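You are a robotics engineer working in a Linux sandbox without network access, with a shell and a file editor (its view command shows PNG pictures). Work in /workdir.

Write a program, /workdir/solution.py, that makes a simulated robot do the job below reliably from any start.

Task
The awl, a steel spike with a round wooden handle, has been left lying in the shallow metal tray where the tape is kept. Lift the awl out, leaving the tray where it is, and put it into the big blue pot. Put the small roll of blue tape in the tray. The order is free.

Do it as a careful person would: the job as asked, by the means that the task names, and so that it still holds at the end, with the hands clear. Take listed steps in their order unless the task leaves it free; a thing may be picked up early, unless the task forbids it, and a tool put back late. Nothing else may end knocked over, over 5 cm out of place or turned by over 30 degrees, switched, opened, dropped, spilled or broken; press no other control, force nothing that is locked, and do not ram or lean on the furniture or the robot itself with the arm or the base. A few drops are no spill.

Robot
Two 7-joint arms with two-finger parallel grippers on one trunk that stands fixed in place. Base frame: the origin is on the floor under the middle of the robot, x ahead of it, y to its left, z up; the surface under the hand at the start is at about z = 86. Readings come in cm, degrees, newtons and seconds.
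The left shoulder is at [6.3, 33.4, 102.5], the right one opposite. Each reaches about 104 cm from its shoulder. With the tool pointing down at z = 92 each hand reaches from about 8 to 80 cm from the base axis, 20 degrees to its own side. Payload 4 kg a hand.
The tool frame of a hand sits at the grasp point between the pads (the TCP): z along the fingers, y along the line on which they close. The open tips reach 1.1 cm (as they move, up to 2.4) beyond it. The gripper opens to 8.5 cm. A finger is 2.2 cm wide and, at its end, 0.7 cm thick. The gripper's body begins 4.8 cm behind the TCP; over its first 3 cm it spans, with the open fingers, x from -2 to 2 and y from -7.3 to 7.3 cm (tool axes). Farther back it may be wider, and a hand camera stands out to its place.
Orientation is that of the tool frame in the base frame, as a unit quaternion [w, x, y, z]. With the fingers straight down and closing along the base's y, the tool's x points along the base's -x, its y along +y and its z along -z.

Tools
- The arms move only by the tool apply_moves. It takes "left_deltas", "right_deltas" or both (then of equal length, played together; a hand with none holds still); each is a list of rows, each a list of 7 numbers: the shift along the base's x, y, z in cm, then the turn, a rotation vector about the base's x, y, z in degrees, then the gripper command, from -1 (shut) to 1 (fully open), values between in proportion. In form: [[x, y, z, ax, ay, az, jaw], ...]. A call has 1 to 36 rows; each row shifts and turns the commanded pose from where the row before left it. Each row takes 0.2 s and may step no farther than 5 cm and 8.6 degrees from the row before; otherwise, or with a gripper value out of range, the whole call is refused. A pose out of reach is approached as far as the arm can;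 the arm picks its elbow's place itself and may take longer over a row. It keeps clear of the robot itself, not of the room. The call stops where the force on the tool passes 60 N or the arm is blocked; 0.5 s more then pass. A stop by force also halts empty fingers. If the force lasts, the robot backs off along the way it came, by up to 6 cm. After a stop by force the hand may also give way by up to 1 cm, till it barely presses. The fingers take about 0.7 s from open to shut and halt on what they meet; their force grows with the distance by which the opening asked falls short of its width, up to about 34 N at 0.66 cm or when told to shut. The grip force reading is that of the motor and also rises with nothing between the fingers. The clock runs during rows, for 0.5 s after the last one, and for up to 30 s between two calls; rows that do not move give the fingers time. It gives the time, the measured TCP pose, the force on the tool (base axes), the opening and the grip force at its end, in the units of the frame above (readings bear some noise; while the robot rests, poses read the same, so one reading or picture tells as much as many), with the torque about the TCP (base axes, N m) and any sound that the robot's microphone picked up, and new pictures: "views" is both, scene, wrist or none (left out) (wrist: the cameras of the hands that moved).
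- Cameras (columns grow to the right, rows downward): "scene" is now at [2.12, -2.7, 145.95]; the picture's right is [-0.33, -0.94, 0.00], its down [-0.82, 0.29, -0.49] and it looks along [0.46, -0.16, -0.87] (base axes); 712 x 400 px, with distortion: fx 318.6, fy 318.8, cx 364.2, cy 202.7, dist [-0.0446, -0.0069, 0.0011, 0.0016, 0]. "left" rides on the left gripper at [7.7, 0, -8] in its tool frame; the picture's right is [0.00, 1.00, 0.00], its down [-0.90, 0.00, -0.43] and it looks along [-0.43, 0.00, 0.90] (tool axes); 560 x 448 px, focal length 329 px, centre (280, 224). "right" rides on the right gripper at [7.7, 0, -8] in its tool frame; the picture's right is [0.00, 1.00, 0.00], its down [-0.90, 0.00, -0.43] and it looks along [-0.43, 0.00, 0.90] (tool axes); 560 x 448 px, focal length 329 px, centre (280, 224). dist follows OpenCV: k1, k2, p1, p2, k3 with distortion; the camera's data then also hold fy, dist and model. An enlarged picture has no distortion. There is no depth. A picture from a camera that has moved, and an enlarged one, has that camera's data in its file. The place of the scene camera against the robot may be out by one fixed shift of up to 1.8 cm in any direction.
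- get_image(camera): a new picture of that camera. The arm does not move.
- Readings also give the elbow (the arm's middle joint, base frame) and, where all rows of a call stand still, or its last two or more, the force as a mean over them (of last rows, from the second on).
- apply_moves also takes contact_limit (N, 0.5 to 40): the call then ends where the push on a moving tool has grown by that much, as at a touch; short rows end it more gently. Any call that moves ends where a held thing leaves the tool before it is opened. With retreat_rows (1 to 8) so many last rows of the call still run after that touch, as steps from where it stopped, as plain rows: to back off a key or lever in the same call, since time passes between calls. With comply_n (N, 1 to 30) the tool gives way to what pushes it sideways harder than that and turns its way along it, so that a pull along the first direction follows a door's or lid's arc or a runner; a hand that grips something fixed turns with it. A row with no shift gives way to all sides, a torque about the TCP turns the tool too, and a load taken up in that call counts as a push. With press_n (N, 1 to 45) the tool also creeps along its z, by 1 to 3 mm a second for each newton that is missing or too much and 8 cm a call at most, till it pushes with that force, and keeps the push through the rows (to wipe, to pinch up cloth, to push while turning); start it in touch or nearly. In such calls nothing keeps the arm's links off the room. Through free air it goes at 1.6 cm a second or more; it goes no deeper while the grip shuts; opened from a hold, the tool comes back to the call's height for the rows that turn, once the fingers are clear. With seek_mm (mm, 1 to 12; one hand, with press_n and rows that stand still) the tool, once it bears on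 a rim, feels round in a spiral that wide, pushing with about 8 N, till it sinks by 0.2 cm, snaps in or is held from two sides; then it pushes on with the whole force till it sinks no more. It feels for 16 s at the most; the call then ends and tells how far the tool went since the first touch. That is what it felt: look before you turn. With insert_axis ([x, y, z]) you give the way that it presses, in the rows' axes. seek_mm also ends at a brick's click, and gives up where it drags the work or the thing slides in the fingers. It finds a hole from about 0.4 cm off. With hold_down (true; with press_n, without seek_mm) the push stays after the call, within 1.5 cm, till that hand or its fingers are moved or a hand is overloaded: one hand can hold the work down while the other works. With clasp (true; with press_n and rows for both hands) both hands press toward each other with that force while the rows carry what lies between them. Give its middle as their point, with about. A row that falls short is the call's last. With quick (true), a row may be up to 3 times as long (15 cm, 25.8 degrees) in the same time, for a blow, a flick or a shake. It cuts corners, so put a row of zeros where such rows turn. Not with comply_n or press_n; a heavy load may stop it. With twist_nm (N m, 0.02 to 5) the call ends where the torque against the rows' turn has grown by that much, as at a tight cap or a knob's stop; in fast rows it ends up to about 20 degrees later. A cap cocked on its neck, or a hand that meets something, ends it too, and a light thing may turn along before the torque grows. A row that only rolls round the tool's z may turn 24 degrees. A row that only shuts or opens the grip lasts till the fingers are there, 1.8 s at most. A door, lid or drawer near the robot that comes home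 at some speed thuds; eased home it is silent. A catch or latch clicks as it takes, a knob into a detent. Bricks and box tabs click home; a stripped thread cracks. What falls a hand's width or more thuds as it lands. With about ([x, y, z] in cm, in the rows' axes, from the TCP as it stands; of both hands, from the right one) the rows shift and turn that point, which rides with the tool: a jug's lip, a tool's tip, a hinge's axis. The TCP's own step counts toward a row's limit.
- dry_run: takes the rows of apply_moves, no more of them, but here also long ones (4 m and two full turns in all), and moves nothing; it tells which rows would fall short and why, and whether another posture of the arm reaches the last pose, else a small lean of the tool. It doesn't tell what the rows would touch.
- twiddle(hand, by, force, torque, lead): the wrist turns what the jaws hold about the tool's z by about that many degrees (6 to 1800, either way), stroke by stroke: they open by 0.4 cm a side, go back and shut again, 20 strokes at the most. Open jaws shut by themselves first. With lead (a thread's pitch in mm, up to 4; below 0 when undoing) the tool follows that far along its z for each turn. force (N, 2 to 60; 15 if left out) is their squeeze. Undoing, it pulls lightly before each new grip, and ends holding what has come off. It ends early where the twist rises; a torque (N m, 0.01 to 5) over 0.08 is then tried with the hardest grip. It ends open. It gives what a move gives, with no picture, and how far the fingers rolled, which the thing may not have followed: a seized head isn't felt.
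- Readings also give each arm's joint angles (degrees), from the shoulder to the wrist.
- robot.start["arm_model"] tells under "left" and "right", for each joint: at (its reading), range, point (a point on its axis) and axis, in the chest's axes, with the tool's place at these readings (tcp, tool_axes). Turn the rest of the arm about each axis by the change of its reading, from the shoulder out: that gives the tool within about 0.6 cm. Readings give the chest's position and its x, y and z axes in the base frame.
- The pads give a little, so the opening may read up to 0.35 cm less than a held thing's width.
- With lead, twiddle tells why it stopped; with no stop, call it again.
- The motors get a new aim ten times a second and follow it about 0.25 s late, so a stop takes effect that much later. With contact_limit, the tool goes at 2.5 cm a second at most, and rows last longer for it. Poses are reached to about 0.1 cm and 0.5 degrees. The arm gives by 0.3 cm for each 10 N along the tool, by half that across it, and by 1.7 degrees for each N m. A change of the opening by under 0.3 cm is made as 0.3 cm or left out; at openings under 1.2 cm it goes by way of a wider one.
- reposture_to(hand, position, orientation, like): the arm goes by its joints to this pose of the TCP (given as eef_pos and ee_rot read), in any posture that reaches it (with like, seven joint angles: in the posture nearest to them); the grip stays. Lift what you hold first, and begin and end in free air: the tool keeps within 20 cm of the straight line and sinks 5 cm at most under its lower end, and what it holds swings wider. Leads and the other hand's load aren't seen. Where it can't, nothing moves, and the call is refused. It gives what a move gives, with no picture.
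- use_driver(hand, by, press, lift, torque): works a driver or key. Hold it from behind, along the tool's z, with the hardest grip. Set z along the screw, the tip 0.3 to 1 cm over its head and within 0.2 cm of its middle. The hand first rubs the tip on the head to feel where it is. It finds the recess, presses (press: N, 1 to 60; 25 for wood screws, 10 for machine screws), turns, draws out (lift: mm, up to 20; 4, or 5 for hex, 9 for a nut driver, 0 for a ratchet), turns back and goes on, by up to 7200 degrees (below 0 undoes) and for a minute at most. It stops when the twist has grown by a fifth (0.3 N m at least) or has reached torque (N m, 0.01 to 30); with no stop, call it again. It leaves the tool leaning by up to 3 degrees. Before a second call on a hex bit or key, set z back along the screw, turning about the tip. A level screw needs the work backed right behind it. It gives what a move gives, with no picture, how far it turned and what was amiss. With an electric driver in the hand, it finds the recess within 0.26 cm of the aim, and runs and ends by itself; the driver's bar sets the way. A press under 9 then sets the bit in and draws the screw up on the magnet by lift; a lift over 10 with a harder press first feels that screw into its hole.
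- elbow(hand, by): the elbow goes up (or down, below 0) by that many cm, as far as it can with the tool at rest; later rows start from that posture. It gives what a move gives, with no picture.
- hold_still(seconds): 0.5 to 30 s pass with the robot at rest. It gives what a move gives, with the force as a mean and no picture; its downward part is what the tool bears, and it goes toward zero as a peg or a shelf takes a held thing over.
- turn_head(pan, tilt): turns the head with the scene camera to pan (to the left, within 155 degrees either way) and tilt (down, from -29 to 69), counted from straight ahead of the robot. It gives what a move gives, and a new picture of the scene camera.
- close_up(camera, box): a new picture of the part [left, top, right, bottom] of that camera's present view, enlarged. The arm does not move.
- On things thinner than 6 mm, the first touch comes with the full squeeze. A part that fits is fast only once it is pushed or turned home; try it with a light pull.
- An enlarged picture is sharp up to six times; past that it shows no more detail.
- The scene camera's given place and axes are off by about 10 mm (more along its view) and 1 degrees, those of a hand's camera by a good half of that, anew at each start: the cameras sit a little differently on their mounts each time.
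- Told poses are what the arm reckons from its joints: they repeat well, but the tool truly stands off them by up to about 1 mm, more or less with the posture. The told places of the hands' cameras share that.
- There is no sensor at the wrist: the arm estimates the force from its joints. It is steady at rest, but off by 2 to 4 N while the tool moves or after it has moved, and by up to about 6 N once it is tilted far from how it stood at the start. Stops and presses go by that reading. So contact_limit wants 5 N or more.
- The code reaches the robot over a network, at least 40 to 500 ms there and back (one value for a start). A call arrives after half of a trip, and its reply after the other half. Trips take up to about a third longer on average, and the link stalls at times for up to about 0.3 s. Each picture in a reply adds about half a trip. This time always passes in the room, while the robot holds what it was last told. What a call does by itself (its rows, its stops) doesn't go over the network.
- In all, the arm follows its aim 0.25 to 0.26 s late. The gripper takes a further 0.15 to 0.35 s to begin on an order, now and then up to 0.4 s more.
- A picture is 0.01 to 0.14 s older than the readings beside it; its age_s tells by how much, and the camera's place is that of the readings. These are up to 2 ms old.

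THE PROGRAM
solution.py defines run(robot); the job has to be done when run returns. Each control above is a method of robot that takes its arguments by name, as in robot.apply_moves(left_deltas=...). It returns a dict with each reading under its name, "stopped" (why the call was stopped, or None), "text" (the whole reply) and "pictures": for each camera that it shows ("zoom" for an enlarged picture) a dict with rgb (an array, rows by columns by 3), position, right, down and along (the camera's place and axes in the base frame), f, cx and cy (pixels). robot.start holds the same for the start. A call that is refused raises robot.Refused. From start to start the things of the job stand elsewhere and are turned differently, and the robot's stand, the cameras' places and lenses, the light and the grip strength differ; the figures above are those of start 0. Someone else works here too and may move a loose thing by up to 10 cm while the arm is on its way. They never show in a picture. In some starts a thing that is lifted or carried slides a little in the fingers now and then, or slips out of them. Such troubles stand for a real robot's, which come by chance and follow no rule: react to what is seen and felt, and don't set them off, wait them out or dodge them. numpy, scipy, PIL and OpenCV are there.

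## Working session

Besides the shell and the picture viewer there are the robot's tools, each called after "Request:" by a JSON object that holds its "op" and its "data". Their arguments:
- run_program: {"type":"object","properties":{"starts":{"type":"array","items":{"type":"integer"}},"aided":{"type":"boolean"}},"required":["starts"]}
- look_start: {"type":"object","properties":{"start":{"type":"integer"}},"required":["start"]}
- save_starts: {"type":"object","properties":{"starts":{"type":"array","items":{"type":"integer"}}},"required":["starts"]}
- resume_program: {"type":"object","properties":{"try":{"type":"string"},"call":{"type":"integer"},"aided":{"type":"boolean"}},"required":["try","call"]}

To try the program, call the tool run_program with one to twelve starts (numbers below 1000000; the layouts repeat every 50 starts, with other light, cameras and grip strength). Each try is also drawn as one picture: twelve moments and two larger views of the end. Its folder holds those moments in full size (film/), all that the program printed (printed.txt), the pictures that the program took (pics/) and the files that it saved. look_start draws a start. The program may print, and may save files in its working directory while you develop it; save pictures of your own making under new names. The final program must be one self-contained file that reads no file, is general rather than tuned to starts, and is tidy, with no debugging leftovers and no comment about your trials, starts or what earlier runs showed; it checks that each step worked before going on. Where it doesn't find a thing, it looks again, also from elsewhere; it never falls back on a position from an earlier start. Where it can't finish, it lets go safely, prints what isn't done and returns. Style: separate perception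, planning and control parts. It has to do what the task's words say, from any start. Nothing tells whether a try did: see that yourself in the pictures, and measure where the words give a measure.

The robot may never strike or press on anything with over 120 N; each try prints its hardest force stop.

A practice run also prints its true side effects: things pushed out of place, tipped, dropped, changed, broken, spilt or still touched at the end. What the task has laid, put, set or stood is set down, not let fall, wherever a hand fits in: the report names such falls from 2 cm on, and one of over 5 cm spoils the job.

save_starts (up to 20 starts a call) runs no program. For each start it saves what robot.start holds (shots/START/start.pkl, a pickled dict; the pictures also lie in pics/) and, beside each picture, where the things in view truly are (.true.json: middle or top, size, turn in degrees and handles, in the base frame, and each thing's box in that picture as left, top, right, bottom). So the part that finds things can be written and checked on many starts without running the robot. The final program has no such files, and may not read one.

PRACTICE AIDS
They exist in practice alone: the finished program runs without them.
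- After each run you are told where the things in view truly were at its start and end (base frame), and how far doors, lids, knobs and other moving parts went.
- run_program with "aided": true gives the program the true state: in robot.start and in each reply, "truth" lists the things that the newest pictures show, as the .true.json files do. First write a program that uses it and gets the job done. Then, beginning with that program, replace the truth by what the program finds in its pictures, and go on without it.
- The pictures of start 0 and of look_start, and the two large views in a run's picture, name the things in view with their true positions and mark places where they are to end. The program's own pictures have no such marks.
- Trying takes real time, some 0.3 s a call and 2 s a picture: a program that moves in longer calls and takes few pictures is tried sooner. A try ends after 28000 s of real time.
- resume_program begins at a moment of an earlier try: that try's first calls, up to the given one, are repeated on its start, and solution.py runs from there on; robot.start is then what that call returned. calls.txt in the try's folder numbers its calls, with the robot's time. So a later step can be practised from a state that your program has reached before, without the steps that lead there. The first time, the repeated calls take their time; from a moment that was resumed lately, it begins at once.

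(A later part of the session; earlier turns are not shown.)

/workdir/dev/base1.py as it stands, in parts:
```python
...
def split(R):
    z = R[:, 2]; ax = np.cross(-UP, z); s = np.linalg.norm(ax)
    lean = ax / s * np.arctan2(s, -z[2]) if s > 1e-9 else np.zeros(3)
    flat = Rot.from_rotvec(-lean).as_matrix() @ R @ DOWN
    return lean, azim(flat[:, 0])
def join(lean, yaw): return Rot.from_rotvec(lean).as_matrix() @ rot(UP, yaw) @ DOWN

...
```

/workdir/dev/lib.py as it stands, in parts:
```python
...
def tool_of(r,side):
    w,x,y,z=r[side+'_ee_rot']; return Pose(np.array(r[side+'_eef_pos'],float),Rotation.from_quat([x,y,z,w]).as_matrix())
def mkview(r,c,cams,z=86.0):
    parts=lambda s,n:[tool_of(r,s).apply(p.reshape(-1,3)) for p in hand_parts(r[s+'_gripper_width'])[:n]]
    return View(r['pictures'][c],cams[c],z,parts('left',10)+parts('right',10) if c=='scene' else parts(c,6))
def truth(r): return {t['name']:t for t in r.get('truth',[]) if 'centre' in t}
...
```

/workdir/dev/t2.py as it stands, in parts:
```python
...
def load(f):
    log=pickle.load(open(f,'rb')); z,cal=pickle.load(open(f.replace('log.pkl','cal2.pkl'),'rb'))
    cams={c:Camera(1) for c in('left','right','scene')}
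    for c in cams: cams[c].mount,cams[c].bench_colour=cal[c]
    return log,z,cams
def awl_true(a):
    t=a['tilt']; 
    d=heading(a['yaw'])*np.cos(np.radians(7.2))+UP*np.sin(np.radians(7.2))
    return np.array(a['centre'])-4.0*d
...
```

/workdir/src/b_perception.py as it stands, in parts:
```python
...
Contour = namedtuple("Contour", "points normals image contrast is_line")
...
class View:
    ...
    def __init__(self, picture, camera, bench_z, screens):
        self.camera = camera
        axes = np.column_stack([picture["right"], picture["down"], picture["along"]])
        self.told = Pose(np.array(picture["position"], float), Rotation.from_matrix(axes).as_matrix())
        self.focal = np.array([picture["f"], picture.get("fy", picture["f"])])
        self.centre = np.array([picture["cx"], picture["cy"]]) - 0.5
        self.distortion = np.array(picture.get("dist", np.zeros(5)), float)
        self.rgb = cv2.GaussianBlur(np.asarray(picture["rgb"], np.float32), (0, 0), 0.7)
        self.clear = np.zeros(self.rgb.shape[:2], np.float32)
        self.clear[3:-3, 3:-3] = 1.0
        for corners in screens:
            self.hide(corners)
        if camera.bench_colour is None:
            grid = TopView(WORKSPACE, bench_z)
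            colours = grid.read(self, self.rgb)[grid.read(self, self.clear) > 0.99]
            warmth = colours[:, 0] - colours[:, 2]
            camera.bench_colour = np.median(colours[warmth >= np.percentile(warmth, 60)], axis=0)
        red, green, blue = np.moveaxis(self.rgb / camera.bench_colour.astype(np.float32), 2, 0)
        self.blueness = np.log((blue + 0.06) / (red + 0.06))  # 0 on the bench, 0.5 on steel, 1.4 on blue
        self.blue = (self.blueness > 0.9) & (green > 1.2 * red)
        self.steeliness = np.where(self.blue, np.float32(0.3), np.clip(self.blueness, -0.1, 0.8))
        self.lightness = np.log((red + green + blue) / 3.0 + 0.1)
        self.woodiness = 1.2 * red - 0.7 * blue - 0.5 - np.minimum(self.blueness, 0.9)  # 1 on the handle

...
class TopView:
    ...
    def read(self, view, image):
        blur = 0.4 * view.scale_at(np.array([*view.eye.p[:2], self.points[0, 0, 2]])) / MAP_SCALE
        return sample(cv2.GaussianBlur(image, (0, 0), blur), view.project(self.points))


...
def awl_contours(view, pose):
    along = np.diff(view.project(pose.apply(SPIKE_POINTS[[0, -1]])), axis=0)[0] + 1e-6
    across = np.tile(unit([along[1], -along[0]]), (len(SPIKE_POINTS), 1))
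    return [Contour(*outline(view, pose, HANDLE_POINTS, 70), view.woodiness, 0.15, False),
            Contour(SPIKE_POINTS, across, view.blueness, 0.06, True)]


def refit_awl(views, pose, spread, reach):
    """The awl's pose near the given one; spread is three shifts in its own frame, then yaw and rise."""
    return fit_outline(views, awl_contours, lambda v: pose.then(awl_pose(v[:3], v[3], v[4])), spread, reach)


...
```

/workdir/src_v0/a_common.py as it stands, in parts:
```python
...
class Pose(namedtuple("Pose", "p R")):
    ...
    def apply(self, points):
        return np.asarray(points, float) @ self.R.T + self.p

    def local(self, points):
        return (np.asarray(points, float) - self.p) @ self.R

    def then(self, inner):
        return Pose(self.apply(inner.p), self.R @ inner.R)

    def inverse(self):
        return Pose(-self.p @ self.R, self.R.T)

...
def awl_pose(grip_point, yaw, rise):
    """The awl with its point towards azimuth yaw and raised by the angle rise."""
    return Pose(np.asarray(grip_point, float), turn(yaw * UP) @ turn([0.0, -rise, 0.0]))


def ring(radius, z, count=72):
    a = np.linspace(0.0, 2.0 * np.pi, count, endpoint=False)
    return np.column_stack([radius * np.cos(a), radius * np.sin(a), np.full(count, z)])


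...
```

View /workdir/dev/t.png

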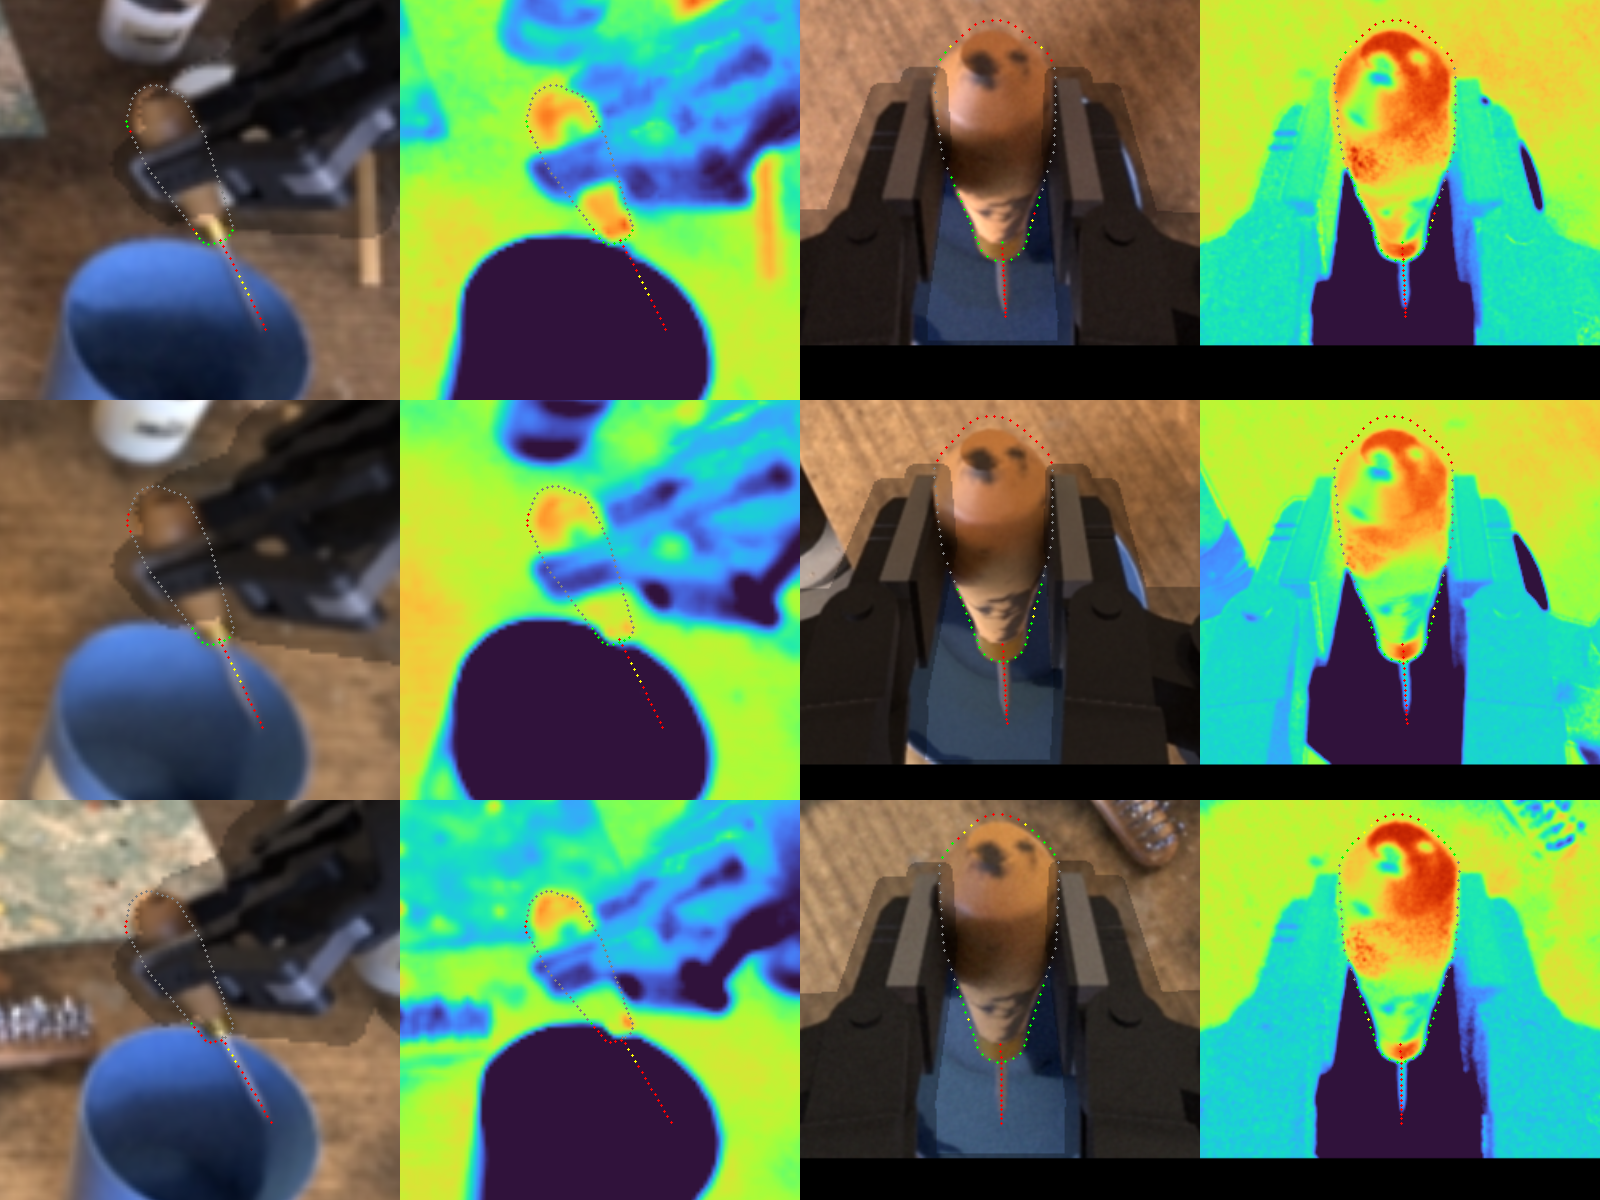

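```bash
cd /workdir/dev && python3 - <<'E'
p='/workdir/src/b_perception.py'; s=open(p).read()
s=s.replace("Contour(SPIKE_POINTS, across, view.blueness, 0.06, True)","Contour(SPIKE_POINTS, across, -np.abs(view.blueness - 0.55), 0.06, True)")
s=s.replace("self.woodiness = 1.2 * red - 0.7 * blue - 0.5 - np.minimum(self.blueness, 0.9)  # 1 on the handle","self.woodiness = np.minimum(1.2 * red - 0.7 * blue - 0.5, 0.55) - np.minimum(self.blueness, 0.9)")
open(p,'w').write(s)
E
cat > t6.py <<'E'
import lib
from t2 import *
cases=[]
for s in (2,3,4,6,7,9):
    log,z,cams=load(f'/workdir/runs/006_start{s}/log.pkl'); T={}
    for n,t,r in log:
        T.update(truth(r)); tool=tool_of(r,'right'); aw=awl_pose(awl_true(T['awl']),T['awl']['yaw'],7.2)
        if t=='shut awl': held=tool.inverse().then(aw)
        if t in('look awl','hover awl','down awl'): cases.append((t,[mkview(r,'right',cams,z)],aw))
        if t in('lift awl','carry awl','over pot'): cases.append((t,[mkview(r,c,cams,z) for c in r['pictures']],tool.then(held)))
def ev(H):
    lib.HANDLE_POINTS=np.vstack([ring(r, x, 36)[:, [2, 0, 1]] for x, r in H]); o={}
    for t,vs,p in cases:
        f=refit_awl(vs,p,(1,.3,.4,3,8),0.5); o.setdefault(t,[]).append([f.support,*p.local(f.pose.p)[[0,2]],p.local(f.pose.apply([10.8,0,0]))[2]])
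    print(H,'\n   ',' | '.join(t.split()[0]+' '+str(np.mean(v,0).round(2)) for t,v in o.items()))
ev(AWL_HANDLE)
for butt in ([(-1.7,1.2),(-2.55,0.6)],[(-1.75,1.2),(-2.4,0.75),(-2.75,0.1)],[(-1.6,1.22),(-2.6,0.5)],[(-1.8,1.17),(-2.6,0.55)]):
  for mid in ([(4.9,.7),(3.8,.7),(0.25,1.3)],[(5.0,.65),(3.9,.66),(0.4,1.3)]):
    ev(mid+butt)
E
python3 t6.py
```

```text
((4.9, 0.7), (3.8, 0.7), (0.25, 1.3), (-1.9, 1.22), (-2.8, 0.6)) 
    look [ 0.94  0.06 -0.04 -0.77] | hover [ 0.92  0.11  0.   -0.29] | down [ 0.88  0.31 -0.14 -0.28] | lift [ 0.72  0.27 -0.06 -0.29] | carry [ 0.79 -0.    0.16 -0.25] | over [ 0.84  0.29 -0.11 -0.23]
[(4.9, 0.7), (3.8, 0.7), (0.25, 1.3), (-1.7, 1.2), (-2.55, 0.6)] 
    look [ 0.95 -0.17  0.12  0.14] | hover [ 0.91 -0.14  0.07  0.05] | down [ 0.87  0.07 -0.11 -0.06] | lift [ 0.71  0.04 -0.05 -0.07] | carry [ 0.78 -0.08  0.03 -0.07] | over [ 0.86  0.09 -0.12 -0.08]
[(5.0, 0.65), (3.9, 0.66), (0.4, 1.3), (-1.7, 1.2), (-2.55, 0.6)] 
    look [ 0.95 -0.18  0.09 -0.02] | hover [ 0.91 -0.16  0.09  0.03] | down [ 0.87  0.06 -0.1  -0.03] | lift [ 0.72  0.04 -0.04 -0.04] | carry [ 0.78 -0.09  0.04 -0.05] | over [ 0.86  0.1  -0.13 -0.05]
[(4.9, 0.7), (3.8, 0.7), (0.25, 1.3), (-1.75, 1.2), (-2.4, 0.75), (-2.75, 0.1)] 
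    look [ 0.94 -0.18  0.13  0.11] | hover [ 0.91 -0.13  0.02  0.09] | down [ 0.87  0.09 -0.12 -0.07] | lift [ 0.7   0.14 -0.13 -0.06] | carry [ 0.77 -0.03  0.   -0.07] | over [ 0.85  0.16 -0.17 -0.05]
[(5.0, 0.65), (3.9, 0.66), (0.4, 1.3), (-1.75, 1.2), (-2.4, 0.75), (-2.75, 0.1)] 
    look [ 0.92 -0.19  0.1  -0.02] | hover [ 0.92 -0.14  0.04  0.08] | down [ 0.86  0.08 -0.12 -0.03] | lift [ 0.72  0.14 -0.12 -0.04] | carry [ 0.77 -0.05  0.02 -0.05] | over [ 0.84  0.16 -0.17 -0.02]
[(4.9, 0.7), (3.8, 0.7), (0.25, 1.3), (-1.6, 1.22), (-2.6, 0.5)] 
    look [ 0.94 -0.21  0.12  0.33] | hover [ 0.91 -0.17  0.04  0.12] | down [ 0.87  0.03 -0.12 -0.01] | lift [ 0.71 -0.03 -0.03 -0.02] | carry [ 0.78 -0.12  0.01 -0.04] | over [ 0.85  0.01 -0.1  -0.06]
[(5.0, 0.65), (3.9, 0.66), (0.4, 1.3), (-1.6, 1.22), (-2.6, 0.5)] 
    look [ 0.92 -0.25  0.11  0.28] | hover [ 0.91 -0.18  0.06  0.1 ] | down [ 0.87  0.04 -0.12  0.02] | lift [ 0.71 -0.05 -0.01  0.  ] | carry [ 0.77 -0.12  0.02 -0.02] | over [ 0.85  0.03 -0.11 -0.02]
[(4.9, 0.7), (3.8, 0.7), (0.25, 1.3), (-1.8, 1.17), (-2.6, 0.55)] 
    look [ 0.95 -0.15  0.13  0.02] | hover [ 0.91 -0.16  0.12  0.01] | down [ 0.87  0.05 -0.09 -0.07] | lift [ 0.7   0.13 -0.12 -0.06] | carry [ 0.77 -0.05  0.01 -0.07] | over [ 0.85  0.14 -0.16 -0.06]
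[(5.0, 0.65), (3.9, 0.66), (0.4, 1.3), (-1.8, 1.17), (-2.6, 0.55)] 
    look [ 0.94 -0.16  0.12 -0.19] | hover [ 0.91 -0.18  0.15 -0.02] | down [ 0.86  0.05 -0.09 -0.03] | lift [ 0.71  0.11 -0.1  -0.04] | carry [ 0.77 -0.06  0.02 -0.05] | over [ 0.84  0.14 -0.16 -0.04]
```

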